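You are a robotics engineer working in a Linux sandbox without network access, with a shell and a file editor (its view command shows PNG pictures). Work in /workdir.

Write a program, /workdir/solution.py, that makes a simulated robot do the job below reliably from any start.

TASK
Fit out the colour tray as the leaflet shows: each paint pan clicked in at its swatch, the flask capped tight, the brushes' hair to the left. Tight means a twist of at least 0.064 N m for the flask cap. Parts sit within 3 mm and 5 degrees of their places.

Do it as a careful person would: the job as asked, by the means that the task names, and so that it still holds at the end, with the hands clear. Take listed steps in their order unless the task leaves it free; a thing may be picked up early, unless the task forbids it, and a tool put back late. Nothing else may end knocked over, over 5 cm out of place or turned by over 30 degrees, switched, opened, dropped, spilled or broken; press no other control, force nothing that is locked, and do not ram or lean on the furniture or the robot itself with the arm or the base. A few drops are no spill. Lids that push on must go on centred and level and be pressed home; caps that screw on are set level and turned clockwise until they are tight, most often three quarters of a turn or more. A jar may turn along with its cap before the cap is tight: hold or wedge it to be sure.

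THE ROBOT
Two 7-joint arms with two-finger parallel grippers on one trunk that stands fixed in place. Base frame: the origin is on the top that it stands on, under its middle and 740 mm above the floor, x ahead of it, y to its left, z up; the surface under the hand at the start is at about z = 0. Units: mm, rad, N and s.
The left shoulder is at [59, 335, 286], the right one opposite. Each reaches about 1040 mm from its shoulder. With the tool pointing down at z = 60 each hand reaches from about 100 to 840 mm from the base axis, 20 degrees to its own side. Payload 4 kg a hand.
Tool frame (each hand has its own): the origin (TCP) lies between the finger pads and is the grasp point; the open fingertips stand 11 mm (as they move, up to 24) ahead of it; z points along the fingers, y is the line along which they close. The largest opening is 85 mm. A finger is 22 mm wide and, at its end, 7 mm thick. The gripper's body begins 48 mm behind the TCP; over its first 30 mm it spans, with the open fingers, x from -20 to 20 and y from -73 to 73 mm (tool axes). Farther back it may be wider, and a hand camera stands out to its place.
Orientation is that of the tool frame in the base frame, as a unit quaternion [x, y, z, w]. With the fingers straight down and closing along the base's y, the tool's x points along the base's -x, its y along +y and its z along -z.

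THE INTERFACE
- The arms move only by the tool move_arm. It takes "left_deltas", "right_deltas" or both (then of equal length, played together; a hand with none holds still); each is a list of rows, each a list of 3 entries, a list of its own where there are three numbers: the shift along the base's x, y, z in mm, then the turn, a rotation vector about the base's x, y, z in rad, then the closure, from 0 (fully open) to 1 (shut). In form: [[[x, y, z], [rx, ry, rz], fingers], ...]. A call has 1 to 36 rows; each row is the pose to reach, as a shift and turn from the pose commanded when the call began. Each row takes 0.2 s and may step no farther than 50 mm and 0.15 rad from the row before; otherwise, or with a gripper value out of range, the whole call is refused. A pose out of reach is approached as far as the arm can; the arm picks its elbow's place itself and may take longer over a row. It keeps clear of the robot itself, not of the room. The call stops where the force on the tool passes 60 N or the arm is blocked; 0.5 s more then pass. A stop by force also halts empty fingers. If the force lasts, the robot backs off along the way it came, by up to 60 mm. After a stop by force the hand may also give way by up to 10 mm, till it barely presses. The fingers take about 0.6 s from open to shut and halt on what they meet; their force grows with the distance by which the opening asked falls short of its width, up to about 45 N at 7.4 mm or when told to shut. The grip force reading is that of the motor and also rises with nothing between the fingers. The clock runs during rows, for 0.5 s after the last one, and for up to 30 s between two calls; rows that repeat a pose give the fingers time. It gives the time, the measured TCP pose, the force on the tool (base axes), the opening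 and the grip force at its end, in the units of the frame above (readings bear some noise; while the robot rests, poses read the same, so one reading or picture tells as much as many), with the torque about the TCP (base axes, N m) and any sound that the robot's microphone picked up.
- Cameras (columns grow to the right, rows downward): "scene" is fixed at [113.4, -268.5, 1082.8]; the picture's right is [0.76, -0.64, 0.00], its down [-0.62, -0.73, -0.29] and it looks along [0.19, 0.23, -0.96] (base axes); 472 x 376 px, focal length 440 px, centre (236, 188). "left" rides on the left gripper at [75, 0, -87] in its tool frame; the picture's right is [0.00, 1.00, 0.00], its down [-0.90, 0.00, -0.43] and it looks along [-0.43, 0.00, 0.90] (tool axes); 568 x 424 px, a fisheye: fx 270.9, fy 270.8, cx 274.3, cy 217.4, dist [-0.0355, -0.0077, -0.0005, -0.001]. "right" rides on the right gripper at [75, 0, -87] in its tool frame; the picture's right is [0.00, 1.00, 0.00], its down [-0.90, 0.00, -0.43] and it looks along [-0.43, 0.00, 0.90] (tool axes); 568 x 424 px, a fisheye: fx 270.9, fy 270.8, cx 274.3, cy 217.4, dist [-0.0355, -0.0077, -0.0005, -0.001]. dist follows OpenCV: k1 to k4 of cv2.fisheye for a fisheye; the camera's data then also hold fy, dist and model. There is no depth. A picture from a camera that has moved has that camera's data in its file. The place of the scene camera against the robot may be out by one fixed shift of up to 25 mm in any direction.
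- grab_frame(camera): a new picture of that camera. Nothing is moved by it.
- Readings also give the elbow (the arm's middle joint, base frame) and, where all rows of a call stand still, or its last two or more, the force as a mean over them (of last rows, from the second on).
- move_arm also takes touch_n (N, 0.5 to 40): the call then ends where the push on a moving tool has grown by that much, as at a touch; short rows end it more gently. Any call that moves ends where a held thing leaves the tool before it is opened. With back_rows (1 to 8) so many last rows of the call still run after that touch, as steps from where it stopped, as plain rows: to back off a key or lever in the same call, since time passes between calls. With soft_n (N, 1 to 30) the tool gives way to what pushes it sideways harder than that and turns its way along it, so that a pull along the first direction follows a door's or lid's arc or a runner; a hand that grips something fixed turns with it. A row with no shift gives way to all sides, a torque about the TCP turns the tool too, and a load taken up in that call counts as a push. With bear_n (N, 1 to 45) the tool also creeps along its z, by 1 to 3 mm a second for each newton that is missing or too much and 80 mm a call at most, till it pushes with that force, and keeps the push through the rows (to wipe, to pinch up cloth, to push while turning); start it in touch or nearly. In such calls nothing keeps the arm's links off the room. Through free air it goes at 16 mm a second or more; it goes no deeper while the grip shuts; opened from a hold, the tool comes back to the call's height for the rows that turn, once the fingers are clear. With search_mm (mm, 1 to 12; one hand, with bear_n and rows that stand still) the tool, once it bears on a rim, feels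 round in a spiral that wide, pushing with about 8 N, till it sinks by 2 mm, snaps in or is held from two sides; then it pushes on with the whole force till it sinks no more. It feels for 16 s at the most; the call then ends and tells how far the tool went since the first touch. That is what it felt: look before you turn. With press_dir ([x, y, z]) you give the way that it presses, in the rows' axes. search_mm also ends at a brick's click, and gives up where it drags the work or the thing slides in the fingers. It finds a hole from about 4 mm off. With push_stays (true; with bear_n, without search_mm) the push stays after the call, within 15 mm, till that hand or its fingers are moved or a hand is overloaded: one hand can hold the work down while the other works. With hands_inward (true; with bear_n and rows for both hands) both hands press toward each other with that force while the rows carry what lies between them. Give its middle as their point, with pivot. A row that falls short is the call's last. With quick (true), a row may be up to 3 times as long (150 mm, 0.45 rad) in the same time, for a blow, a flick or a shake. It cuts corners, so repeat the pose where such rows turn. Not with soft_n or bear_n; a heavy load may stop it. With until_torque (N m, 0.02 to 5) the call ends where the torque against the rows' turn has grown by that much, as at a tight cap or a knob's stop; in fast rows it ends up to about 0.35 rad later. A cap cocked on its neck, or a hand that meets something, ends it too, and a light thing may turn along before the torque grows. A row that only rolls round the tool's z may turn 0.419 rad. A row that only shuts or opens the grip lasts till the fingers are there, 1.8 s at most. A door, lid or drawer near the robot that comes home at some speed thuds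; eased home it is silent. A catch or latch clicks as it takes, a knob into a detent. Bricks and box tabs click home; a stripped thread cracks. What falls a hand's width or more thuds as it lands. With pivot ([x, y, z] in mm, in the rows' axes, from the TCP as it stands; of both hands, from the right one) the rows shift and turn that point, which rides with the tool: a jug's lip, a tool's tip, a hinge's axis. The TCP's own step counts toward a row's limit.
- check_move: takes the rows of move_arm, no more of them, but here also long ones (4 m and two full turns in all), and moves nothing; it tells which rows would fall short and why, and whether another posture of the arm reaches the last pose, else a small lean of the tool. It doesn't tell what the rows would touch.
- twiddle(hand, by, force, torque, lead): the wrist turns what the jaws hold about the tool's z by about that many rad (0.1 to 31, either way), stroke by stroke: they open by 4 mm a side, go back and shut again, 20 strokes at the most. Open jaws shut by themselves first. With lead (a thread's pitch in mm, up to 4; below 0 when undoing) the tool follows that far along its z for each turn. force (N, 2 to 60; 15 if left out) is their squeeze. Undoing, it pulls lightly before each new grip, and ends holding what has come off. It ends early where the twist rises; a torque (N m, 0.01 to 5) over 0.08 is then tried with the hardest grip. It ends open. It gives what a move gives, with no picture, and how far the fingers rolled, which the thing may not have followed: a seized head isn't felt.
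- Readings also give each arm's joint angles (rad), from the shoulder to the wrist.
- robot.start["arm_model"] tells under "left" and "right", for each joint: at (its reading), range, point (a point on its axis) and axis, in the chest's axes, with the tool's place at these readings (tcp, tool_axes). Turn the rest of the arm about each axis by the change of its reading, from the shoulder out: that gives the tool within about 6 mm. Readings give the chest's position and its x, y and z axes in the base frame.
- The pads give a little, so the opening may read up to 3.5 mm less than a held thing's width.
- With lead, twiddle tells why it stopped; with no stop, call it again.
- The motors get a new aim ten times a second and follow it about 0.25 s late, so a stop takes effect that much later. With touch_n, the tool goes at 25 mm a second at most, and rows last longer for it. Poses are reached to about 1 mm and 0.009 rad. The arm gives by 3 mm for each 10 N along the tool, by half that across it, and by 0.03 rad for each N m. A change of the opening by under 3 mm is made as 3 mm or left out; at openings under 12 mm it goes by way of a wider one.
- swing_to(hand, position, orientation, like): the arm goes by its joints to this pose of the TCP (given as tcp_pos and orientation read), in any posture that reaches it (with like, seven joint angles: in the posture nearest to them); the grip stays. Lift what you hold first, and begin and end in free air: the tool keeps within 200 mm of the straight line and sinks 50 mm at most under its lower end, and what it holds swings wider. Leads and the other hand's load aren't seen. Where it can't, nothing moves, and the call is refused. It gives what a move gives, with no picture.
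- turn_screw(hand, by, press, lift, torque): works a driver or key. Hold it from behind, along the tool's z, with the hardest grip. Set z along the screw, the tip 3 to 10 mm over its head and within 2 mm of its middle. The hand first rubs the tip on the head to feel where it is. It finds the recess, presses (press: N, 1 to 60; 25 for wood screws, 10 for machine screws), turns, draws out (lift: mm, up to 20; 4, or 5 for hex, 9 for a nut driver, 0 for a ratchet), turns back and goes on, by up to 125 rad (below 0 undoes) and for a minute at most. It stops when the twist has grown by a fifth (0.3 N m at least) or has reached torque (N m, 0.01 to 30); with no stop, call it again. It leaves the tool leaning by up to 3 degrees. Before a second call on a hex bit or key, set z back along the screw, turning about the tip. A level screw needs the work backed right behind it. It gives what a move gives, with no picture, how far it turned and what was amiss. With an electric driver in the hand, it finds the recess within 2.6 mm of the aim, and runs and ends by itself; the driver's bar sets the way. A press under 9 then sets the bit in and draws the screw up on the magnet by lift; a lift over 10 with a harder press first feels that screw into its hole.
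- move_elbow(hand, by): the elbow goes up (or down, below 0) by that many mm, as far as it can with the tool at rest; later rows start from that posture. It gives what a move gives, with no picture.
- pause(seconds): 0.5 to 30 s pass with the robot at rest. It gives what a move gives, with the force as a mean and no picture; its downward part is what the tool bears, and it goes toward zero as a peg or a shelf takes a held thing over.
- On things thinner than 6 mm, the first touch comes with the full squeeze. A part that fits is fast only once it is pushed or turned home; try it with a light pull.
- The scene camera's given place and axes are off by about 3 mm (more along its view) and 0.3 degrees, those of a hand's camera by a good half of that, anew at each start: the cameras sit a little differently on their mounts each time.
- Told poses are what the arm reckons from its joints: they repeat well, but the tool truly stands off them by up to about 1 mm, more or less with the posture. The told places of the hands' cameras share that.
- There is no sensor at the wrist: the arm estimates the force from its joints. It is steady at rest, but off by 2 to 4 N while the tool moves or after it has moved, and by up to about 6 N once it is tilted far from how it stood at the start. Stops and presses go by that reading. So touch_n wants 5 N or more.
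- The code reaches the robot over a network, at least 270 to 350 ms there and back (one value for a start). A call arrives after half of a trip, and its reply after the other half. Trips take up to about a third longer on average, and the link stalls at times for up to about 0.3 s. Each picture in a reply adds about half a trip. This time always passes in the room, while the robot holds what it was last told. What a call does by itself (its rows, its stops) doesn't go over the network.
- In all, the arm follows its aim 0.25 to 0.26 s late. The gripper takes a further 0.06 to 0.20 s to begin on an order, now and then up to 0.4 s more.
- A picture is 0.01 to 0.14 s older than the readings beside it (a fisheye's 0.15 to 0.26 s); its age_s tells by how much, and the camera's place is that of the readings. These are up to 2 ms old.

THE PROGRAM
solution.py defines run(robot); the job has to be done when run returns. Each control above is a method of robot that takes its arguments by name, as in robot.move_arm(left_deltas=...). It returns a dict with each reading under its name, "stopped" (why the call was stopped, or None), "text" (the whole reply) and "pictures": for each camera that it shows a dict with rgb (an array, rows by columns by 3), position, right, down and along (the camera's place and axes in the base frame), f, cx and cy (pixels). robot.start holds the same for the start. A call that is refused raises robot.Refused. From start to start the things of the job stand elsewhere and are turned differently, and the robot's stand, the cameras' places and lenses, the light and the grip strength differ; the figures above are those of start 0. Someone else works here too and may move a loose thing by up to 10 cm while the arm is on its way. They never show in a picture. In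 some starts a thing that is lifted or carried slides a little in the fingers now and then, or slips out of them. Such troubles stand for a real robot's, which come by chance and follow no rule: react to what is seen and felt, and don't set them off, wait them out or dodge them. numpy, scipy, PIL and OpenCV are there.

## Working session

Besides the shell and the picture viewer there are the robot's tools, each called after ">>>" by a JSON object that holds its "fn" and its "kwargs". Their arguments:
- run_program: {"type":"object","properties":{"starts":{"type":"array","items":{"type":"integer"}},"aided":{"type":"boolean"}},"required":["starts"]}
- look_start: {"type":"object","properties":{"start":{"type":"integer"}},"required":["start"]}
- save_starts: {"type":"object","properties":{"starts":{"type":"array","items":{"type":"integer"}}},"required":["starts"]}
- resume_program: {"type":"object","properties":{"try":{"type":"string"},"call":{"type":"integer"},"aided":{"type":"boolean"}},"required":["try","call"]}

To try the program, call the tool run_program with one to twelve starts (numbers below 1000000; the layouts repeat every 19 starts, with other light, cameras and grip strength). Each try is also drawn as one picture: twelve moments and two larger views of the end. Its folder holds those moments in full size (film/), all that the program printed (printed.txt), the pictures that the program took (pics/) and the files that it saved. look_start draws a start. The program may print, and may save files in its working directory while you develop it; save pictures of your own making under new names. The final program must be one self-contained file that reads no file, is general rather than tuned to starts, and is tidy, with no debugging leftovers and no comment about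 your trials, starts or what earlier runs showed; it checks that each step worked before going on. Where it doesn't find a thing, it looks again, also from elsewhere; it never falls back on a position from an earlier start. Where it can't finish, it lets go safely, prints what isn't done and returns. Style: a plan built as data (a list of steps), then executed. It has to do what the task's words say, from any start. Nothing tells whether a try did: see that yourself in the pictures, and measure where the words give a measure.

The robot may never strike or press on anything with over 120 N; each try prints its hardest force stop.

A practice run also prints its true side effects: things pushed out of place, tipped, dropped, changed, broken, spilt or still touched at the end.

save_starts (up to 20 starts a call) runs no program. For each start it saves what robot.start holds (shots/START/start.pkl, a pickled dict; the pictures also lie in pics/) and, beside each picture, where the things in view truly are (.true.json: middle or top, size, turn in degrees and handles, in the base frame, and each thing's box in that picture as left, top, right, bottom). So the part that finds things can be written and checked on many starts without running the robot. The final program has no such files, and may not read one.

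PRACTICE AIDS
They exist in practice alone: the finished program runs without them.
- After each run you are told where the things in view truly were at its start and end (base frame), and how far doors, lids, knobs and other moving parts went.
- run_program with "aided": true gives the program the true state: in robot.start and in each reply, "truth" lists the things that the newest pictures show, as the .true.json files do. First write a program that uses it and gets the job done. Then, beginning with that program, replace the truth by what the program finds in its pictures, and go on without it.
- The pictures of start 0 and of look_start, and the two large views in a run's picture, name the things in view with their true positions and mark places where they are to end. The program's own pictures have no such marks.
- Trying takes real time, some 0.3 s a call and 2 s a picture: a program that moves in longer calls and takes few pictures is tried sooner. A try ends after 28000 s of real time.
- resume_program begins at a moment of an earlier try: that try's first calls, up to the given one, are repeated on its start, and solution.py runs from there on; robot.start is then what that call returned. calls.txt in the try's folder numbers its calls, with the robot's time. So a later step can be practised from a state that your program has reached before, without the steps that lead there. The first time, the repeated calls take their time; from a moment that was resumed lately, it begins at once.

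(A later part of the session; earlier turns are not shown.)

```bash
cd /workdir && wc -l src/* && cat src/g_job.py
```

```text
   71 src/a_head.py
  159 src/b_model.py
  125 src/c_view.py
  306 src/d_find.py
  239 src/e_arm.py
  305 src/f_bench.py
  639 src/g_job.py
 1844 total
# ---------------------------------------------------------------- seating a held part

TIGHT = 0.064    # N m
PITCH = 2.5      # of the cap's thread


class Flaw(Exception):
    """A part has been left at its place, but not as it should be."""


def lower_in(arm, goal, force):
    """Lines up over the goal and goes down till the part touches."""
    arm.move([goal.moved(10 * UP), goal.moved(-3 * UP)], touch_n=force)
    if arm.width < arm.opening + 2:
        raise Mishap('it slipped out of the fingers')


def above(arm, goal):
    return arm.pose.place[2] - goal.place[2]


def feel_round(arm, force):
    """For a part that has come down on the rim."""
    arm.move([arm.pose] * 3, bear_n=force, search_mm=3.5)


def press(arm, force):
    arm.move([arm.pose.moved(-40 * UP)], touch_n=force)


def lay_in(arm, goal):
    """For a part that drops into its well or notch."""
    lower_in(arm, goal, 7)
    if 1.6 < above(arm, goal) < 7:
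        feel_round(arm, 10)
    if above(arm, goal) > 1.6:
        return False
    arm.let_go()
    return True


def click_in(arm, goal):
    """For a pan. If it doesn't snap in while it is held, the fingertips press it home."""
    arm.clicked = False
    lower_in(arm, goal, 8)
    if 2.8 < above(arm, goal) < 7 and not arm.clicked:
        feel_round(arm, 20)
    if not arm.clicked:
        if above(arm, goal) > 2.8:
            return False
        press(arm, 18)
    arm.let_go()
    for force in (20, 32):
        if not arm.clicked:
            arm.grip(12)
            press(arm, force)
            arm.rise(20)
    if not arm.clicked:
        raise Flaw('it lies in its well, but no click was heard')
    return True


def twist_held(arm):
    """Turns the cap on a little with a firm grip, and measures the twist as the torque that goes on opening."""
    opening, slack = arm.opening, arm.reading('moment')[2]
    arm.grip(CAP.size[0] - 8)
    for _ in range(4):
        arm.move([arm.pose.moved(spin=-0.1 * UP)] * 2)
        if arm.reading('moment')[2] - slack > 2.5 * TIGHT:
            break
    loaded = arm.reading('moment')[2]
    arm.grip(opening)
    return loaded - arm.reading('moment')[2]


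def twiddle(arm, by, **options):
    arm.reply = arm.robot.twiddle(hand=arm.side, by=by, force=25, **options)
    arm.opening = arm.width
    return abs(float(re.search(r'fingers rolled: (\S+)', arm.reply['text'])[1]))


def screw_on(arm, goal):
    """For the cap. One that jams at once or never comes tight is undone again."""
    lower_in(arm, goal, 6)
    if above(arm, goal) > 6.5:
        feel_round(arm, 8)
    if above(arm, goal) > 6.5:
        return False
    rolled = 0.0
    for _ in range(3):
        rolled += twiddle(arm, 13, torque=2 * TIGHT, lead=PITCH)
        if arm.reply['stopped'] and twist_held(arm) > 1.5 * TIGHT:
            if rolled < 2.5:
                break
            arm.let_go()
            return True
    twiddle(arm, -min(rolled + 2, 13), lead=-PITCH)
    arm.grip(CAP.size[0] - 8)
    return False


# ---------------------------------------------------------------- the plan

@dataclass(eq=False)
class Step:
    name: str
    kind: Kind
    well: tuple          # where on the tray it belongs
    level: float         # the height of its foot there
    seat: object         # the function that seats it
    colour: tuple = None
    needs: str = None    # a step without which it can't be taken
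    done: bool = False   # whether the part is at its place
    fault: str = 'not begun'

    @property
    def kinds(self):
        return [self.kind] + [kind for kind in TIPPED if kind.name == self.kind.name]

    def off_colour(self, sighting):
        if self.colour is None:
            return 0.0
        miss = np.linalg.norm(sighting.tint - tint_of(*self.colour))
        if sighting.kind is PAN and sighting.close and np.linalg.norm(PALETTE - sighting.tint, axis=1).min() < miss - 0.08:
            return 1.0
        return 0.8 * math.tanh(5 * miss ** 2)

    def likeness(self, sighting):
        return sighting.quality - self.off_colour(sighting) if sighting.kind.name == self.kind.name else 0.0


def make_plan(paints):
    """The leaflet's steps, in its order."""
    return [*(Step(f'{paint} pan', PAN, well, FLOOR, click_in, PAINTS[paint]) for paint, well in zip(paints, PAN_WELLS)),
            Step('eraser', ERASER, (62, 2), FLOOR, lay_in),
            Step('mixing tile', TILE, (94, -60), FLOOR, lay_in),
            Step('back cup', CUP, (122, 60), FLOOR, lay_in),
            Step('front cup', CUP, (122, 2), FLOOR, lay_in),
            Step('flask', FLASK, (62, 60), FLOOR, lay_in),
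            Step('flask cap', CAP, (62, 60), FLOOR + FLASK.height, screw_on, needs='flask'),
            Step('red brush', BRUSH, (-54, -50), NOTCH, lay_in, (4, 0.62, 1)),
            Step('blue brush', BRUSH, (-54, -78), NOTCH, lay_in, (219, 0.58, 1))]


# Bearing toward the middle, radius, height, roll and lean of the poses from which a hand looks the table over.
LOOKOUTS = [(-10, 240, 240, 35, 0), (-10, 240, 240, 70, -10), (40, 300, 190, 70, 25), (50, 300, 190, 105, 0),
            (10, 300, 240, 180, 10)]
MORE_LOOKOUTS = [(5, 390, 240, 35, 5), (10, 250, 190, 35, 25), (70, 260, 190, 35, 25), (40, 420, 240, 35, 0),
                 (80, 240, 200, 105, 0), (0, 330, 200, 270, 10), (0, 240, 200, 90, -15), (20, 400, 220, 150, 10)]
TRAVEL = 110.0    # an empty hand's height on its way
DETOUR = 12.0     # the cost of setting a part down on the way, on the scale of Bench.awkwardness


# ---------------------------------------------------------------- doing it

@dataclass(eq=False)
class Hold:
    """A way to grip a part: the tool's pose in the part's axes, and the width that the fingers meet."""
    tool: Pose
    width: float
    lean: float
    final: bool          # whether the part can be seated, or a tipped one turned over, when held like this
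    over: Pose = None    # for turning it over: the axes that it then has, in those that it has now
    cost: float = 2.5    # on the scale of Bench.awkwardness
    slack: float = 13    # how much wider the fingers stand as they come down

    @property
    def opening(self):
        return self.width + self.slack


def turning_holds(kind):
    """Leaning grips from which the hand can swing the part over its foot's edge, till it settles by itself."""
    length, width = kind.size[0], kind.size[-1]
    across = about_z(math.pi / 2 if abs(kind.turned.size[-1] - width) > 5 else 0)
    hinge = Pose(np.array([-length / 2, 0, 0]), Rot.from_rotvec([0, 74 * DEG, 0]))
    over = hinge * Pose(np.array([-kind.height / 2, 0, 0]), across)
    for yaw, lean in ((0, 42), (0, 36), (180, -32), (180, -38)):
        turn = tool_turn(yaw * DEG, lean * DEG)
        ahead = turn.apply(UP)
        tips = np.maximum(kind.height / 2 * UP + 6 * ahead, [1.5 - length / 2 - 11 * ahead[2], 0, 1.5 - 11 * ahead[0]])
        for way in range(kind.symmetry):
            spin = Pose.flat(0, 0, 0, 2 * math.pi * way / kind.symmetry)
            yield Hold(spin * Pose(tips - fingertips(width) * ahead, turn), width, lean * DEG, True, spin * over)


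@functools.cache
def holds(kind):
    """Upright grips in the part's middle and, for awkward places, leaning, off-centre, high and narrow ones."""
    found = list(turning_holds(kind)) if kind.turned else []
    leans = () if kind.name == 'brush' else np.radians([-8, -16, -23, -30, -36, -42])
    offset = 0.28 * kind.size[0] if kind.long else 9
    styles = [*itertools.product([0], (0, -offset, offset), (0, 3), (0, 7)), *((lean, 0, 0, 0) for lean in leans)]
    for lean, aside, higher, narrower in styles:
        for quarters in np.arange(0, 4, 0.25 if kind.round else 2 if kind.turned is FLASK else 1):
            width = kind.size[0 if kind.round or quarters % 2 else 1]
            turn = tool_turn(quarters * math.pi / 2, lean)
            tips = max(kind.tips, 1.5 + 11 * math.sin(-lean)) if lean else kind.tips + higher
            final = not (lean or aside or higher or narrower or kind.turned) and width == kind.size[-1]
            if width < 65:
                tool = Pose(tips * UP + turn.apply([aside, 0, -fingertips(width)]), turn)
                cost = 4 * abs(lean) + 3.6 * bool(aside) + higher + 0.5 * narrower
                found.append(Hold(tool, width, lean, final, cost=cost, slack=13 - narrower))
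    return found


def alike(tool, other):
    """Whether the fingers stand at the same places for these two poses."""
    return apart(tool.place, other.place) < 6 and abs(wrap(tool.yaw - other.yaw, math.pi)) < 15 * DEG


class Job:
    def __init__(self, robot):
        self.arms = [Arm(robot, 'right'), Arm(robot, 'left')]
        self.arm = self.arms[1]      # the one at work; the other one is parked
        self.bench = Bench()
        self.hold = None             # how it holds a part, if it does
        self.held = None             # that part's pose in the tool's axes
        self.taken = None            # the sighting of that part where it was taken
        self.mishaps = {}            # where the last one with such a part was, by its kind and colour
        self.lookouts = []           # those from which no hand has looked since the last mishap
        self.unseen = None           # where the last close look showed nothing

    def route_to(self, goal, height, opening, then=()):
        if self.arm.twisted:
            self.park()
        self.arm.mind_elbow()
        return self.bench.safe_route(self.arm, goal, height, opening, then)

    def park(self):
        """Takes the hand up and out of the way, where there is room to untwist the arm."""
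        arm = self.arm
        roll = arm.outward * np.clip(math.degrees(arm.polar(arm.pose)[3]), 25, 335)
        goal = arm.station(0, *(UPRIGHT if arm.twisted else PARKING), roll, 0)
        if np.linalg.norm(goal.place - arm.pose.place) > 10:
            arm.mind_elbow()
            arm.travel(self.bench.safe_route(arm, goal, TRAVEL + 40, arm.opening) or arm.route(goal, 300))
        if arm.twisted and arm.pose.place[2] > 300:
            arm.swing_to(arm.station(0, *PARKING, roll, 0))

    def switch_to(self, arm):
        if arm is not self.arm:
            self.park()
            self.arm = arm

    def look_from(self, arm, lookout):
        """A list of the one view from there, or an empty one if the hand can't go there."""
        self.switch_to(arm)
        route = self.route_to(arm.station(*lookout), TRAVEL + 40, OPEN)
        if route is None:
            return []
        arm.travel(route, OPEN)
        return [arm.look()]

    def survey(self):
        """Looks the table over with both hands, sets their cameras right by the tray, and makes the plan."""
        bench, everything = self.bench, []
        for arm in self.arms:
            views, seen = [], []
            for lookout in LOOKOUTS + MORE_LOOKOUTS:
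                views += self.look_from(arm, lookout)
                if views and lookout[0] > 0 and bench.follow_tray(views[-1]):
                    fits = [(view, refit_tray(view, bench.tray, ())) for view in views]
                    seen = [(view, fit) for view, fit in fits if fit and fit.share > 0.75]
                if len(views) >= len(LOOKOUTS) and len(seen) >= 2:
                    break
            if seen:
                arm.mount, bench.tray = calibrate(*zip(*seen))
            for view in views:
                view.set_mount(arm.mount)
            everything += views
        if bench.tray is None:
            raise Mishap('the tray was not found')
        bench.plan = make_plan(bench.read_swatches(everything))
        bench.take_in(everything)
        bench.draw_chart(everything)

    def look_at(self, place, offset):
        """A list of the one view of a place from so far over it and to one side, or an empty one."""
        arm, eye, ways = self.arm, place * [1, 1, 0] + offset, []
        for spin, spare in itertools.product(np.radians(range(-135, 181, 45)), np.radians([-12, 0, 12])):
            yaw = yaw_and_lean(arm.pose.turn)[0] + spin
            turn = tool_turn(yaw, 4 * DEG + spare + math.atan2(unit(yaw) @ offset, eye[2]))
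            pose = Pose(eye - turn.apply(CAMERA), turn)
            roll = abs(arm.polar(pose)[3] - arm.polar(arm.pose)[3])
            ways.append((self.bench.awkwardness(arm, pose, OPEN, []) + roll + 8 * abs(spare), pose))
        for cost, pose in sorted(ways, key=lambda way: way[0])[:4]:
            route = self.route_to(pose, TRAVEL, OPEN) if cost < 15 else None
            if route:
                arm.travel(route, OPEN)
                return [arm.look()]
        return []

    def look_round(self, place, height):
        """Views of a place from over it and from four sides."""
        views = []
        for arm in sorted(self.arms, key=lambda arm: apart(arm.shoulder, place) - 250 * (arm is self.arm)):
            if len(views) < 4:
                self.switch_to(arm)
                for aside in (0 * UP, *(0.31 * unit(degrees * DEG) for degrees in range(45, 360, 90))):
                    views += self.look_at(place, height * (UP + aside))
        return views

    def search(self, step, place, height=260, proof=0.56):
        """Looks round a place for the step's part, which may have tipped over or lie on something."""
        views = self.look_round(place, height)
        if views:
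            self.bench.follow_tray(views[0])
            self.bench.take_in(views)
            self.bench.take_in_fallen(step, views, place, proof)

    def searches(self, step):
        """From near at the last mishap with such a part, round about, and there again for fainter signs of it."""
        middle = self.mishaps.get((step.kind, step.colour))
        if middle is None:
            return []
        ring = [(middle + 170 * unit(k * math.pi / 3),) for k in range(6)]
        rows = [(middle, 200), *ring, (middle, 210, 0.48)]
        return [row for row in rows if self.bench.chart.room(row[0][None])[0] > -40]

    def renew_lookouts(self):
        self.lookouts = [(arm, lookout) for arm in self.arms for lookout in MORE_LOOKOUTS + LOOKOUTS
                         if self.bench.awkwardness(arm, arm.station(*lookout), OPEN, []) < 6]

    def locate(self, step):
        """The step's part; if it is missing or in doubt, the hands look for it from elsewhere."""
        searches, checks = self.searches(step), 3
        while True:
            thing = self.bench.things().get(step)
            if thing and not (thing.doubtful and checks and self.lookouts):
                return thing
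            if thing:
                checks -= 1
                self.lookouts.sort(key=lambda way: apart(way[0].station(*way[1]).at([75, 0, 220]), thing.pose.place))
            elif searches:
                self.search(step, *searches.pop(0))
                continue
            elif self.lookouts:
                self.lookouts.sort(key=lambda way: way[0] is not self.arm)
< truncated lines 348-354 >
...[]
        for hold in filter(lambda hold: hold.final, holds(step.kind)):
            tool = home * hold.tool
            cost = self.bench.awkwardness(arm, tool, hold.width + 11, blocks)
            if cost < math.inf:
                ways.append((cost + 0.02 * apart(tool.at([75, 0, 0]), self.bench.tray.place), hold))
        return ways

    def ranked(self, ways, arm, step, hold, start):
        """Those of the ways home that suit a part which is held like this and comes from that pose, best first."""
        roll, home = arm.polar(start)[3], self.bench.home(step)
        return sorted(((cost + 0.3 * abs(arm.polar(home * way.tool)[3] - roll), way) for cost, way in ways
                       if hold.final and (step.kind is not BRUSH or way is hold)), key=lambda row: row[0])

    def ways_to_take(self, step, pose, blocks, homes, candidates, detour):
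        """Rows of cost, arm and hold for taking a part at this pose, and whether it can then go straight home."""
        for arm, ways in homes.items():
            roll = arm.polar(arm.pose)[3]
            for hold in candidates:
                tool = pose * hold.tool
                cost = self.bench.awkwardness(arm, tool, hold.opening, blocks)
                if cost < math.inf:
                    cost += 0.3 * abs(arm.polar(tool)[3] - roll) + 2 * (arm is not self.arm) + hold.cost
                    if hold.over:
                        yield cost, arm, hold, False
                    else:
                        onward = min((row[0] for row in self.ranked(ways, arm, step, hold, tool)), default=math.inf)
                        yield cost + min(onward, detour), arm, hold, onward < detour

    def choose(self, step, thing, failed, detour):
        """The hold for taking the part, whether it can then go straight home, and the route to over the part."""
        def cost(way):
            return way[0] + sum(4 * (same == way[1:3]) + 5 * alike(tool, thing.pose * way[2].tool)
                                for same, tool in failed)

        kind, blocks = thing.kind, self.bench.blocks(but=thing)
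        homes = {arm: self.ways_home(arm, step, blocks) for arm in self.arms}
        options = self.ways_to_take(step, thing.pose, blocks, homes, holds(kind), detour)
        for _, arm, hold, direct in sorted(options, key=cost)[:40]:
            self.switch_to(arm)
            tool = thing.pose * hold.tool
            clear = max(kind.top + 18, tallest(blocks, [tool], 60) + 8 - thing.pose.place[2])
            route = self.route_to(tool.moved((clear - kind.tips) * UP), TRAVEL, hold.opening, then=[tool])
            if route:
                return hold, direct, route
        self.bench.forget(thing)
        raise Mishap('no hand can take it')

    def look_closely(self, step, thing):
        """The part as it is seen from just over it, or as a search saw it where that look has failed before."""
        bench, proof = self.bench, 0.6 if thing.doubtful else 0.4
        seen = sight(self.arm.look(), thing.kind, thing.pose, (7, 7, 10), proof=proof)
        if seen is None and self.unseen is not None and apart(self.unseen, thing.pose.place) < 6:
            return thing
        if seen is None:
            self.unseen = thing.pose.place
            raise Mishap('it is not where it was seen')
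        seen.votes, seen.tint = [seen.share] * 2, thing.tint if thing.kind.turned else seen.tint
        bench.forget(seen)
        bench.sightings.append(seen)
        if step.colour and bench.things().get(step) is not seen:
            raise Mishap('from near, this is another one')
        bench.forget(seen)
        return seen

    def pick(self, step, thing, hold):
        self.bench.forget(thing)
        self.taken = thing if thing.rough else self.look_closely(step, thing)
        arm, kind, pose = self.arm, thing.kind, self.taken.pose
        tool = pose * hold.tool
        arm.move([tool.moved(min(kind.top - kind.tips + 6, 30) * UP), tool], touch_n=12)
        if above(arm, tool) > (6 if thing.rough else 2.5):
            raise Mishap('the fingers met something on the way down')
        arm.grip(0.0 if thing.rough else max(0.0, hold.width - 8))
        if thing.rough and 5 < arm.width < hold.width + 2:
            hold = replace(hold, width=arm.width)
        if not -4 < arm.width - hold.width < 1.5:
            arm.grip(hold.opening)
            raise Mishap('the fingers did not close on it')
        landed = pose.inverse() * arm.pose
        across = hold.tool.turn.apply([0, 1.0, 0])
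        self.hold, self.held = hold, Pose(landed.place - (landed.place @ across) * across, hold.tool.turn).inverse()
        arm.load = with_radius(self.held.at(outline(kind.top / 2, kind.size, spacing=40)[:, :3]), kind.top / 2)

    def carry(self, step, goal, level):
        """Carries the part, clear of what is on the way, till it hangs over the goal with its foot at that level.

        Tells whether there was a way.
        """
        arm, tool, blocks = self.arm, goal * self.held.inverse(), self.bench.blocks()
        hang, radius = tool.place[2] - goal.place[2], step.kind.radius + 50 + 120 * abs(self.hold.lean)
        route, height = arm.route(tool, TRAVEL), -1.0
        while route and height < (needed := max(level, tallest(blocks, route, radius) + 12) + 15 * bool(self.hold.over)):
            height = needed
            route = self.route_to(raised(tool, level + hang), height + hang, self.hold.width, then=[tool])
        if route:
            arm.follow(route)
        if not self.holding:
            raise Mishap('it slipped out of the fingers')
        return bool(route)

    @property
    def holding(self):
        return self.hold is not None and abs(self.arm.width - self.hold.width) < 5

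    def check_held(self, view, step):
        """Follows the part if it has slid in the fingers."""
        tool = self.arm.pose
        view.gap = 1.03 * self.hold.width + 1
        freedoms = np.hstack([tool.turn.apply(np.eye(3)[:2]), np.zeros((2, 3))])
        fit = fit_edges(view, step.kind.edges, tool * self.held, np.array([5, 1.5]), freedoms)
        if fit.share > 0.6 and np.linalg.norm(fit.pose.place - (tool * self.held).place) > 2.3:
            self.held = tool.inverse() * fit.pose

    def carry_over_well(self, step):
        arm, bench = self.arm, self.bench
        level = max(block.pose.place[2] + block.height for block in bench.tray_blocks()) + 5
        for _, way in self.ranked(self.ways_home(arm, step, bench.blocks()), arm, step, self.hold, arm.pose):
            self.hold, self.held = way, self.held * Pose(np.zeros(3), self.hold.tool.turn * way.tool.turn.inv())
            if self.carry(step, bench.home(step), level):
                return
        raise Mishap('this hand cannot bring it to its place')

    def bring_home(self, step):
        arm, bench = self.arm, self.bench
        for _ in range(4):
            self.carry_over_well(step)
            expected, view = bench.home(step), arm.look()
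            if not bench.follow_tray(view):
                arm.rise(90)
                if not bench.follow_tray(arm.look()):
                    break
                continue
            self.check_held(view, step)
            home = bench.home(step)
            if apart(home.place, expected.place) < 10 and abs(wrap(home.yaw - expected.yaw)) < 5 * DEG:
                if step.seat(arm, home * self.held.inverse()):
                    return
                break
        raise Mishap('it could not be seated')

    def free_spots(self, radius, blocks, homes):
        """Rows of cost and place on the bare table, within reach of an arm that can seat the part."""
        chart = self.bench.chart
        spots = np.array([(x, y, 5) for x in range(100, 560, 20) for y in range(-460, 461, 20)], float)

        def stretch(arm, least):
            distance = np.hypot(*(spots - arm.shoulder).T[:2])
            return 0.2 * np.maximum(0, least - distance) + 0.04 * np.maximum(0, distance - 560)

        efforts = {arm: min((cost for cost, _ in ways), default=math.inf) for arm, ways in homes.items()}
        takers = [arm for arm in self.arms if efforts[arm] <= min(efforts.values()) + 4]
        room = np.minimum(least_gaps(blocks + ROBOT, with_radius(spots, radius)), chart.room(spots) - radius)
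        costs = (0.3 * np.maximum(0, 35 - room) + 0.05 * np.maximum(0, 100 - chart.read(chart.to_tall, spots))
                 + np.min([stretch(arm, 275) + 2 * (arm is not self.arm) for arm in takers], axis=0)
                 + stretch(self.arm, 150) + 0.003 * np.linalg.norm(spots - self.arm.pose.place, axis=1))
        found = []
        for k in np.argsort(costs):
            if room[k] > 8 and len(found) < 14 and all(apart(spots[k], other) > 45 for _, other in found):
                found.append((costs[k], spots[k]))
        return found

    def resting_poses(self, step, kind):
        """Poses at which the held part can be set down as that kind, first those with the easiest way on."""
        arm, blocks, rows = self.arm, self.bench.blocks(), []
        roll, final = arm.polar(arm.pose)[3], [hold for hold in holds(kind) if hold.final]
        homes = {taker: self.ways_home(taker, step, blocks) for taker in self.arms}

        def effort(goal):
            tool = goal * self.held.inverse()
            return self.bench.awkwardness(arm, tool, self.hold.opening, blocks) + 0.5 * abs(arm.polar(tool)[3] - roll)

        for cost, spot in self.free_spots(step.kind.radius + 15 * bool(self.hold.over), blocks, homes):
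            goals = sorted((Pose.flat(*spot[:2], 0, yaw) for yaw in np.radians(range(0, 360, 30))), key=effort)
            for goal in goals[:5 if kind.turned or self.hold.over else 1]:
                onward = min((way[0] for way in self.ways_to_take(step, goal, blocks, homes, final, 3 * DETOUR)), default=99)
                rows.append((cost + effort(goal) + onward, goal))
        return [goal for cost, goal in sorted(rows, key=lambda row: row[0]) if cost < math.inf][:25]

    def lay_down(self, level=0.0):
        """Lowers the held part till it stands on what is under it, and lets go."""
        arm = self.arm
        for force in (6, 12):
            gap = (arm.pose * self.held).place[2] - level
            if gap > 3:
                arm.move([arm.pose.moved(-(gap + 3) * UP)], touch_n=force)
        arm.let_go()
        self.hold = None

    def set_down(self, step):
        """Sets the held part on the table, to be taken anew; with a grip meant for it, a quarter turn over."""
        taken, held, over = self.taken, self.held, self.hold.over
        kind = taken.kind.turned if over else taken.kind
        self.held = held * over if over else held
        goal = next((goal for goal in self.resting_poses(step, kind) if self.carry(step, goal, 20)), None)
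        if goal is None:
            kind, goal, self.held = taken.kind, taken.pose, held
            if not self.carry(step, goal, goal.place[2] + 20):
                raise Mishap('there is no room to set it down')
        self.lay_down(goal.place[2])
        if taken.rough or (over and not kind.turned):
            self.search(step, goal.place)
        else:
            self.bench.sightings.append(replace(taken, kind=kind, pose=goal))

    def free_hand(self):
        """Lets go of whatever is in the hand, and lifts it clear."""
        arm = self.arm
        if self.holding:
            self.lay_down()
        elif arm.pose.place[2] < TRAVEL and arm.opening < arm.width - 2:
            arm.let_go()
        self.hold, arm.load = None, NO_LOAD
        arm.move([raised(arm.pose, TRAVEL)])

    def recover(self, step, place):
        """Frees the hand and, unless the part could be set down, searches where it lay or where it was lost."""
        if self.holding:
            self.arm.rise(15)
        if self.holding:
            with contextlib.suppress(Mishap):
                return self.set_down(step)
        if self.hold:
            lost = self.arm.pose.at([0, 0, 20])
            place = lost + (place - lost) * 40 / max(40, apart(place, lost))
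        self.mishaps[step.kind, step.colour] = place
        self.free_hand()
        self.renew_lookouts()
        self.search(step, place)

    def carry_out(self, step):
        """Gets the step done if it can be done; its fault tells what is left amiss."""
        failed, detour = [], DETOUR
        for _ in range(12):
            thing, hold = self.locate(step), None
            try:
                hold, direct, route = self.choose(step, thing, failed, 0 if thing.rough else detour)
                self.arm.follow(route, hold.opening)
                self.pick(step, thing, hold)
                if direct:
                    self.bring_home(step)
                    self.hold, step.done, step.fault = None, True, None
                    return
                self.set_down(step)
                detour += 0 if hold.over or thing.rough else DETOUR
            except Flaw as flaw:
                self.hold, step.done, step.fault = None, True, str(flaw)
                return
            except Mishap as mishap:
                step.fault = str(mishap)
                failed += [((self.arm, hold), thing.pose * hold.tool)] if hold else []
                self.recover(step, thing.pose.place)

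    def ready(self, step):
        return all(other.done for other in self.bench.plan if other.name == step.needs)

    def inspect(self):
        """Looks the tray over. A part that no longer sits at its place is to be fetched again."""
        bench, views = self.bench, self.look_round(self.bench.tray.place, 260)
        if any(map(bench.follow_tray, views)):
            bench.grey_by_tray(views)
            for step in bench.plan:
                if step.done and self.ready(step) and not bench.sits(step, views):
                    step.done, step.fault = False, 'it has left its place'
                    self.mishaps[step.kind, step.colour] = bench.home(step).place

    def work(self):
        """Goes through the plan and checks the outcome; then the same for what is left to do."""
        for _ in range(2):
            self.renew_lookouts()
            for step in self.bench.plan:
                if not step.done and self.ready(step):
                    try:
                        self.carry_out(step)
                    except Mishap as mishap:
                        step.fault = str(mishap)
                        self.free_hand()
            self.inspect()
            if all(step.done for step in self.bench.plan):
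                return


def run(robot):
    job = Job(robot)
    for stage in (job.survey, job.work, job.free_hand, job.park):
        try:
            stage()
        except (Mishap, robot.Refused) as trouble:
            print(f'Stopped: {trouble}')
    if not job.bench.plan:
        print('Not done: the whole job')
    for step in job.bench.plan:
        if step.fault:
            print(f'Not done: {step.name} ({step.fault})')
```

```bash
cd /workdir && cat src/f_bench.py
```

```text
# ---------------------------------------------------------------- what is known of the table

@dataclass
class Block:
    """An upright box or cylinder that the hands keep clear of."""
    pose: Pose
    size: tuple
    height: float

    def gaps(self, balls):
        points = self.pose.inverse().at(balls[:, :3])
        across = np.hypot(points[:, :1], points[:, 1:2]) if len(self.size) == 1 else np.abs(points[:, :2])
        beyond = np.column_stack([across, np.abs(points[:, 2] - self.height / 2)]) - np.append(self.size, self.height) / 2
        return np.linalg.norm(np.maximum(beyond, 0), axis=1) + np.minimum(beyond.max(1), 0) - balls[:, 3]


def least_gaps(blocks, balls):
    return np.min([block.gaps(balls) for block in blocks], axis=0)


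def with_radius(points, radius):
    return np.column_stack([points, np.broadcast_to(radius, len(points))])


def heights(blocks, points, radius):
    """For each point, the top of the tallest block within the radius, as seen from above."""
    return np.max([(block.gaps(with_radius(points * [1, 1, 0] + block.pose.place[2] * UP, radius)) < 0)
                   * (block.pose.place[2] + block.height) for block in blocks], axis=0)


def tallest(blocks, poses, radius):
    return heights(blocks, np.array([pose.place for pose in poses]), radius).max()


def blocks_of(sightings):
    return [Block(one.pose, one.kind.size, one.kind.top) for one in sightings]


ROBOT = [Block(Pose.flat(0, 0, 0, 0), (104,), 110), Block(Pose.flat(0, 0, 0, 0), (28,), 1100),
         Block(Pose.flat(0, 0, 90, 0), (150, 56), 22),
         Block(Pose.flat(60, 330, 0, 0), (100,), 340), Block(Pose.flat(60, -330, 0, 0), (100,), 340)]


PARKING = (400, 480)    # radius and height at which a hand waits, straight ahead of its shoulder
UPRIGHT = (310, 520)    # the same for the place where the upper arm stands upright


def parked(outward):
    """The room that an arm takes up while it waits."""
    return [Block(Pose.flat(60 + PARKING[0], 330 * outward, PARKING[1] - 20, 0), (160,), 400),
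            Block(Pose.flat(90, 330 * outward, 280, 0), (180,), 500)]


class Chart:
    """Where the table is bare, and where leaflets, walls or other large things stand."""
    STEP, CORNER = 5.0, np.array([-400.0, -900.0])

    def __init__(self, views, blocks):
        """The blocks are the things of the job; their places count as bare."""
        cells = self.CORNER + self.STEP * np.moveaxis(np.indices((260, 360)), 0, 2)
        points, votes = np.dstack([cells, np.zeros(cells.shape[:2])]), 0
        for view in views:
            pixels, distance = view.pixels(points), np.linalg.norm(points - view.place, axis=2)
            colours = view.sample(pixels) / view.grey
            light, spread = colours.max(2), np.ptp(colours, axis=2)
            tests = np.array([(spread < np.where(light < 0.85, 0.21, 0.13) * light) & (light > 0.3) & (light < 1.3),
                              spread > 0.33 * light])
            votes = votes + (2 * tests - 1) * view.shows(pixels) * (distance < 750) / distance ** 2
        grey, coloured = votes > 0
        known = least_gaps(blocks + ROBOT, with_radius(points.reshape(-1, 3) + 12 * UP, 14)).reshape(grey.shape) < 0
        _, labels = cv2.connectedComponents(self.wide_parts(grey | known, 25).astype(np.uint8), connectivity=4)
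        bare = ~self.wide_parts(labels != np.bincount(labels[known]).argmax(), 15)
        behind = cells[:, 0, 0] < 0
        free = bare | (self.distances(self.wide_parts(~bare, 130)) < -30)
        free[behind] |= free[behind.sum()]
        solid = self.wide_parts(coloured & ~bare & (cells[..., 0] > 60), 15)
        self.to_doubt, self.to_clutter, self.to_tall = map(self.distances, (bare, ~solid, free))

    def wide_parts(self, mask, width):
        disc = cv2.getStructuringElement(cv2.MORPH_ELLIPSE, (int(width / self.STEP) | 1,) * 2)
        return cv2.morphologyEx(mask.astype(np.uint8), cv2.MORPH_OPEN, disc) > 0

    def distances(self, mask):
        """To the edge of the mask; below 0 outside it."""
        inner, outer = (cv2.distanceTransform(side.astype(np.uint8), cv2.DIST_L2, 5) for side in (mask, ~mask))
        return self.STEP * (inner - outer)

    def read(self, grid, points):
        cells = np.clip(np.rint((points[:, :2] - self.CORNER) / self.STEP).astype(int), 0, np.array(grid.shape) - 1)
        return grid[cells[:, 0], cells[:, 1]]

    def room(self, points):
        """How far the bare table reaches round each point."""
        return self.read(self.to_doubt, points)

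    def gaps(self, balls):
        """To the tall things, of which those ahead lean back, and to clutter, which is taken to be a hand high."""
        back = np.clip(0.55 * balls[:, 2:3], 0, 150) * unit(0)
        tall = np.maximum(self.read(self.to_tall, balls), self.read(self.to_tall, balls[:, :3] - back))
        clutter = np.maximum(self.read(self.to_clutter, balls), balls[:, 2] - 105)
        return tall - balls[:, 3] + np.maximum(0, balls[:, 2] - 380), clutter - balls[:, 3]


class Bench:
    def __init__(self):
        self.tray, self.chart, self.plan, self.sightings = None, None, [], []

    @property
    def filled(self):
        return [step.well for step in self.plan if step.done]

    def home(self, step):
        return self.tray * Pose.flat(*step.well, step.level, 0)

    def follow_tray(self, view):
        """Updates the tray's pose from a picture; tells whether it was seen."""
        fit = refit_tray(view, self.tray, self.filled) if self.tray else None
        if fit is None or fit.share < 0.75:
            fit = clearest((fit, find_tray(view, self.filled)))
        if fit is None or fit.share < 0.6:
            return False
        self.tray = Pose.flat(*fit.pose.place[:2], 0, fit.pose.yaw)
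        return True

    def read_swatches(self, views):
        """The paints in the order of the pans' wells."""
        costs = 0.05 * (1 - np.eye(12))
        for cost, swatch in zip(costs, SWATCHES):
            points = self.tray.at(patch(PLATE, (14, 4), swatch))
            colours = [np.median(view.colours(points), 0) / view.grey for view in views if view.covers(points)]
            if colours:
                cost += ((PALETTE - tint_of(*hsv(np.median(colours, 0)))) ** 2).sum(1)
        return [list(PAINTS)[k] for k in linear_sum_assignment(costs)[1]]

    def off_limits(self, place):
        on_tray = (np.abs(self.tray.inverse().at(place)[:2]) < np.array(TRAY) / 2 + 4).all()
        return on_tray or not -100 < place[0] < 680

    def take_in(self, views):
        """Adds the loose things that these pictures show, and lets the pictures vote on all known ones."""
        kinds = {step.kind for step in self.plan if not step.done} - {BRUSH}
        found = [one for view in views for one in find_parts(view, kinds, self.off_limits)]
        found += [one for view in views for one in find_brushes(view) if not self.off_limits(one.pose.place)]
        for one in sorted(found, key=lambda one: one.distance):
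            twin = next((other for other in self.sightings if one.repeats(other)), None)
            if twin:
                twin.score = max(twin.score, one.score)
            else:
                self.sightings.append(one)
        voted(self.sightings, views)

    def likeliest_fallen(self, step, views, place, proof):
        """The step's part as pictures from several sides show it near a place, however it lies, or None."""
        def known(points):
            to_clutter, to_tall = (self.chart.read(grid, points) for grid in (self.chart.to_clutter, self.chart.to_tall))
            return np.maximum(heights(blocks, points, 2), 100 * ((to_clutter < 0) | (to_tall < -20)))

        def merit(one):
            brown = math.hypot(*one.tint[:2]) > 0.09 and abs(heading(one.tint) - 10 * DEG) < 20 * DEG
            wells = WELLS if brown else self.filled
            like_a_well = any(apart(one.pose.place, self.tray.at([*well, 0])) < 5 for well in wells)
            like_another = any(apart(one.pose.place, place) < reach for place, reach in taken)
            return one.score - 0.32 * like_a_well - like_another - (0 if one.kind.turned else step.off_colour(one))

        others = [one for other, one in self.things().items() if other is not step]
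        blocks = self.tray_blocks() + ROBOT + blocks_of(others)
        taken = [(self.home(other).place, 22) for other in self.plan if other.done and other.kind is CUP]
        taken += [(one.pose.place, 0.4 * min(one.kind.size)) for one in others]
        found = find_fallen(views, place, step.kinds, known)
        return max((one for one in found if merit(one) > proof), key=merit, default=None)

    def ways_of_resting(self, step, views, pose):
        """Good sightings of the step's part as it may rest on the table near this pose."""
        if step.kind is BRUSH:
            found = [sight(view, BRUSH, pose, (12, 12, 3)) for view in views[:2]]
        else:
            found = [sight_any_way(view, kind, pose.place) for kind in step.kinds for view in views[:2]]
        near = 35 if step.kind is BRUSH else 5
        known = [one for one in self.sightings
                 if apart(one.pose.place, pose.place) < near and abs(one.pose.place[2] - pose.place[2]) < 4]
        return [one for one in voted(found, views) + known if one.kind in step.kinds and one.quality > 0.68]

    def in_a_well(self, step, views):
        """The step's part if it lies in an empty well of its size, or None."""
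        poses = [self.home(other).moved(UP) for other in self.plan if other.kind is step.kind and not other.done]
        found = voted([sight(view, step.kind, pose, (2, 2, 4)) for pose in poses for view in views[:2]], views)
        return max((one for one in found if one.support > 2 and step.likeness(one) > 0.8),
                   key=step.likeness, default=None)

    def anywhere(self, step, views, place, proof):
        """The step's part as it rests on the table in some way if it does, or else roughly, or None."""
        fallen = self.likeliest_fallen(step, views, place, proof)
        if fallen is None:
            return None
        fallen.votes = [1.0] * 4
        best = fallen.boxed()
        foot = best.pose.at(outline(0, np.subtract(fallen.kind.size, 5))[:, :3])
        level = fallen.pose.turn.apply(UP)[2] > 0.99
        ground = RACK if step.kind is BRUSH and level and best.pose.place[2] > 6 else 0
        if best.pose.place[2] < ground + 6 and not any(map(self.off_limits, foot)):
            pose = Pose.flat(*best.pose.place[:2], ground, best.pose.yaw)
            best = replace(fallen, pose=pose) if level and fallen.pose.place[2] < 4 else best
            best = max(self.ways_of_resting(step, views, pose), default=best,
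                       key=lambda one: one.quality + 0.15 * (one.kind is step.kind))
        return replace(best, tint=tint_of(*step.colour)) if step.colour and best.kind is not step.kind else best

    def grey_by_tray(self, views):
        """In pictures that the white tray fills, the table's colour is better taken from just round it."""
        for view in views:
            table = view.colours(self.tray.at(outline(0, np.add(TRAY, 60), spacing=10)[:, :3]))
            view.grey = np.median(table, 0) + 1 if len(table) > 20 else view.grey

    def sits(self, step, views):
        """Whether enough of the pictures that should show the step's part at its place do so."""
        kind, home = step.kind, self.home(step)
        found = [sight(view, kind, home, (2, 2, 2)) for view in views if view.covers(home.at(kind.edges[:, :3]))]
        return sum(one is not None and step.off_colour(one) < 0.6 for one in found) >= 0.35 * len(found)

    def take_in_fallen(self, step, views, place, proof):
        self.grey_by_tray(views)
        best = self.in_a_well(step, views) or self.anywhere(step, views, place, proof)
        if best:
            self.forget(best)
            self.sightings.append(best)

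    def draw_chart(self, views):
        self.chart = Chart(views, self.tray_blocks() + blocks_of(one for one in self.things().values() if one.support > 1))

    def forget(self, thing):
        self.sightings = [one for one in self.sightings if not one.overlaps(thing)]

    def spots(self):
        """The sightings in groups that lie at one place, so that only one of each group can be true."""
        groups = []
        for one in sorted(self.sightings, key=lambda one: -one.quality):
            group = next((group for group in groups if one.overlaps(group[0])), None)
            printed = self.chart and self.chart.read(self.chart.to_tall, one.pose.place[None])[0] < 0
            if group:
                group.append(one)
            elif one.quality > (0.8 if printed else 0.4):
                groups.append([one])
        return groups

    def things(self):
        """For the steps still to do, the sightings that suit them best, all taken together."""
        steps, spots = [step for step in self.plan if not step.done], self.spots()
        choices = [[max(spot, key=step.likeness) for spot in spots] for step in steps]
        worth = np.full((len(steps), len(spots) + len(steps)), 0.5)
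        for row, step, choice in zip(worth, steps, choices):
            row[:len(spots)] = [step.likeness(one) for one in choice]
        return {steps[i]: choices[i][j] for i, j in zip(*linear_sum_assignment(-worth)) if j < len(spots)}

    def tray_blocks(self):
        blocks = [Block(self.tray, TRAY, PLATE)]
        blocks += [Block(self.tray * Pose.flat(x, -64, 0, 0), (8, 50), RAIL_TOP) for x in RAILS]
        return blocks + [Block(self.home(step), step.kind.size, step.kind.top) for step in self.plan if step.done]

    def blocks(self, but=None):
        loose = [spot[0] for spot in self.spots() if spot[0].quality > 0.55 and not (but and spot[0].overlaps(but))]
        return self.tray_blocks() + blocks_of(loose)

    def risk(self, arm, pose, hand):
        """How near the arm comes to the robot itself and to the room; the hand's balls are in the base frame."""
        balls = np.vstack([hand, arm.other_balls(pose)])
        to_robot = least_gaps(ROBOT + parked(-arm.outward), balls).min()
        to_tall, to_clutter = (gaps.min() for gaps in self.chart.gaps(balls)) if self.chart else (99, 99)
        return (0.1 * max(0, 30 - to_robot) + 2 * max(0, -to_robot) + 0.2 * max(0, 10 - to_clutter)
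                + 0.015 * max(0, 60 - to_tall) + 0.05 * max(0, 25 - to_tall) + 0.4 * max(0, -to_tall)
                + 0.08 * max(0, abs(arm.skew(pose)) / DEG - 35) + 0.1 * max(0, 8 - arm.stoop(pose) / DEG))

    def awkwardness(self, arm, pose, opening, blocks):
        """How ill a tool pose suits the arm and the room round it; infinite where it can't be taken."""
        if not arm.reaches(pose):
            return math.inf
        hand, span = hand_balls(pose, opening), np.linalg.norm(arm.wrist(pose))
        near = [block for block in blocks if apart(block.pose.place, pose.place) < 160 + max(block.size) / 2]
        to_things = least_gaps(near, hand).min() if near else 99
        cost = (self.risk(arm, pose, hand) + 0.4 * max(0, 4 - to_things) + (8 - 3 * to_things) * (to_things < 0)
                + 0.02 * max(0, span - 560) + 0.2 * max(0, 255 - span))
        return cost if cost < 35 else math.inf

    def safe_route(self, arm, goal, height, opening, then=()):
        """The poses of a way to the goal that keeps clear and that the arm can follow, or None."""
        def risks_by(vias):
            """The risks at even steps along the way."""
            polars = [first]
            for a, b in itertools.pairwise([first, *vias, last]):
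                polars += list(np.linspace(a, b, int(np.abs((b - a) * [1, a[0], 1, 100, HAND]).max() / 45) + 2)[1:])
            return [self.risk(arm, pose, hand_balls(pose, opening)) for pose in map(arm.from_polar, polars)]

        def cost(vias):
            risks = risks_by(vias)
            return max(risks) + 0.25 * sum(risks) + 0.09 * len(risks) + 0.3 * len(vias)

        def ways():
            risks = risks_by(())
            if sum(risks) < 2 * (risks[0] + risks[-1]) + 1 and max(risks) < max(risks[0], risks[-1]) + 0.5:
                yield ()
            yield from sorted([(), *arm.detours(first, last)], key=cost)[:4]

        first, last = arm.ends(goal, height)
        routes = (arm.route(goal, height, vias) for vias in ways())
        return next((route for route in routes if arm.can_follow([*route, *then])), None)
```

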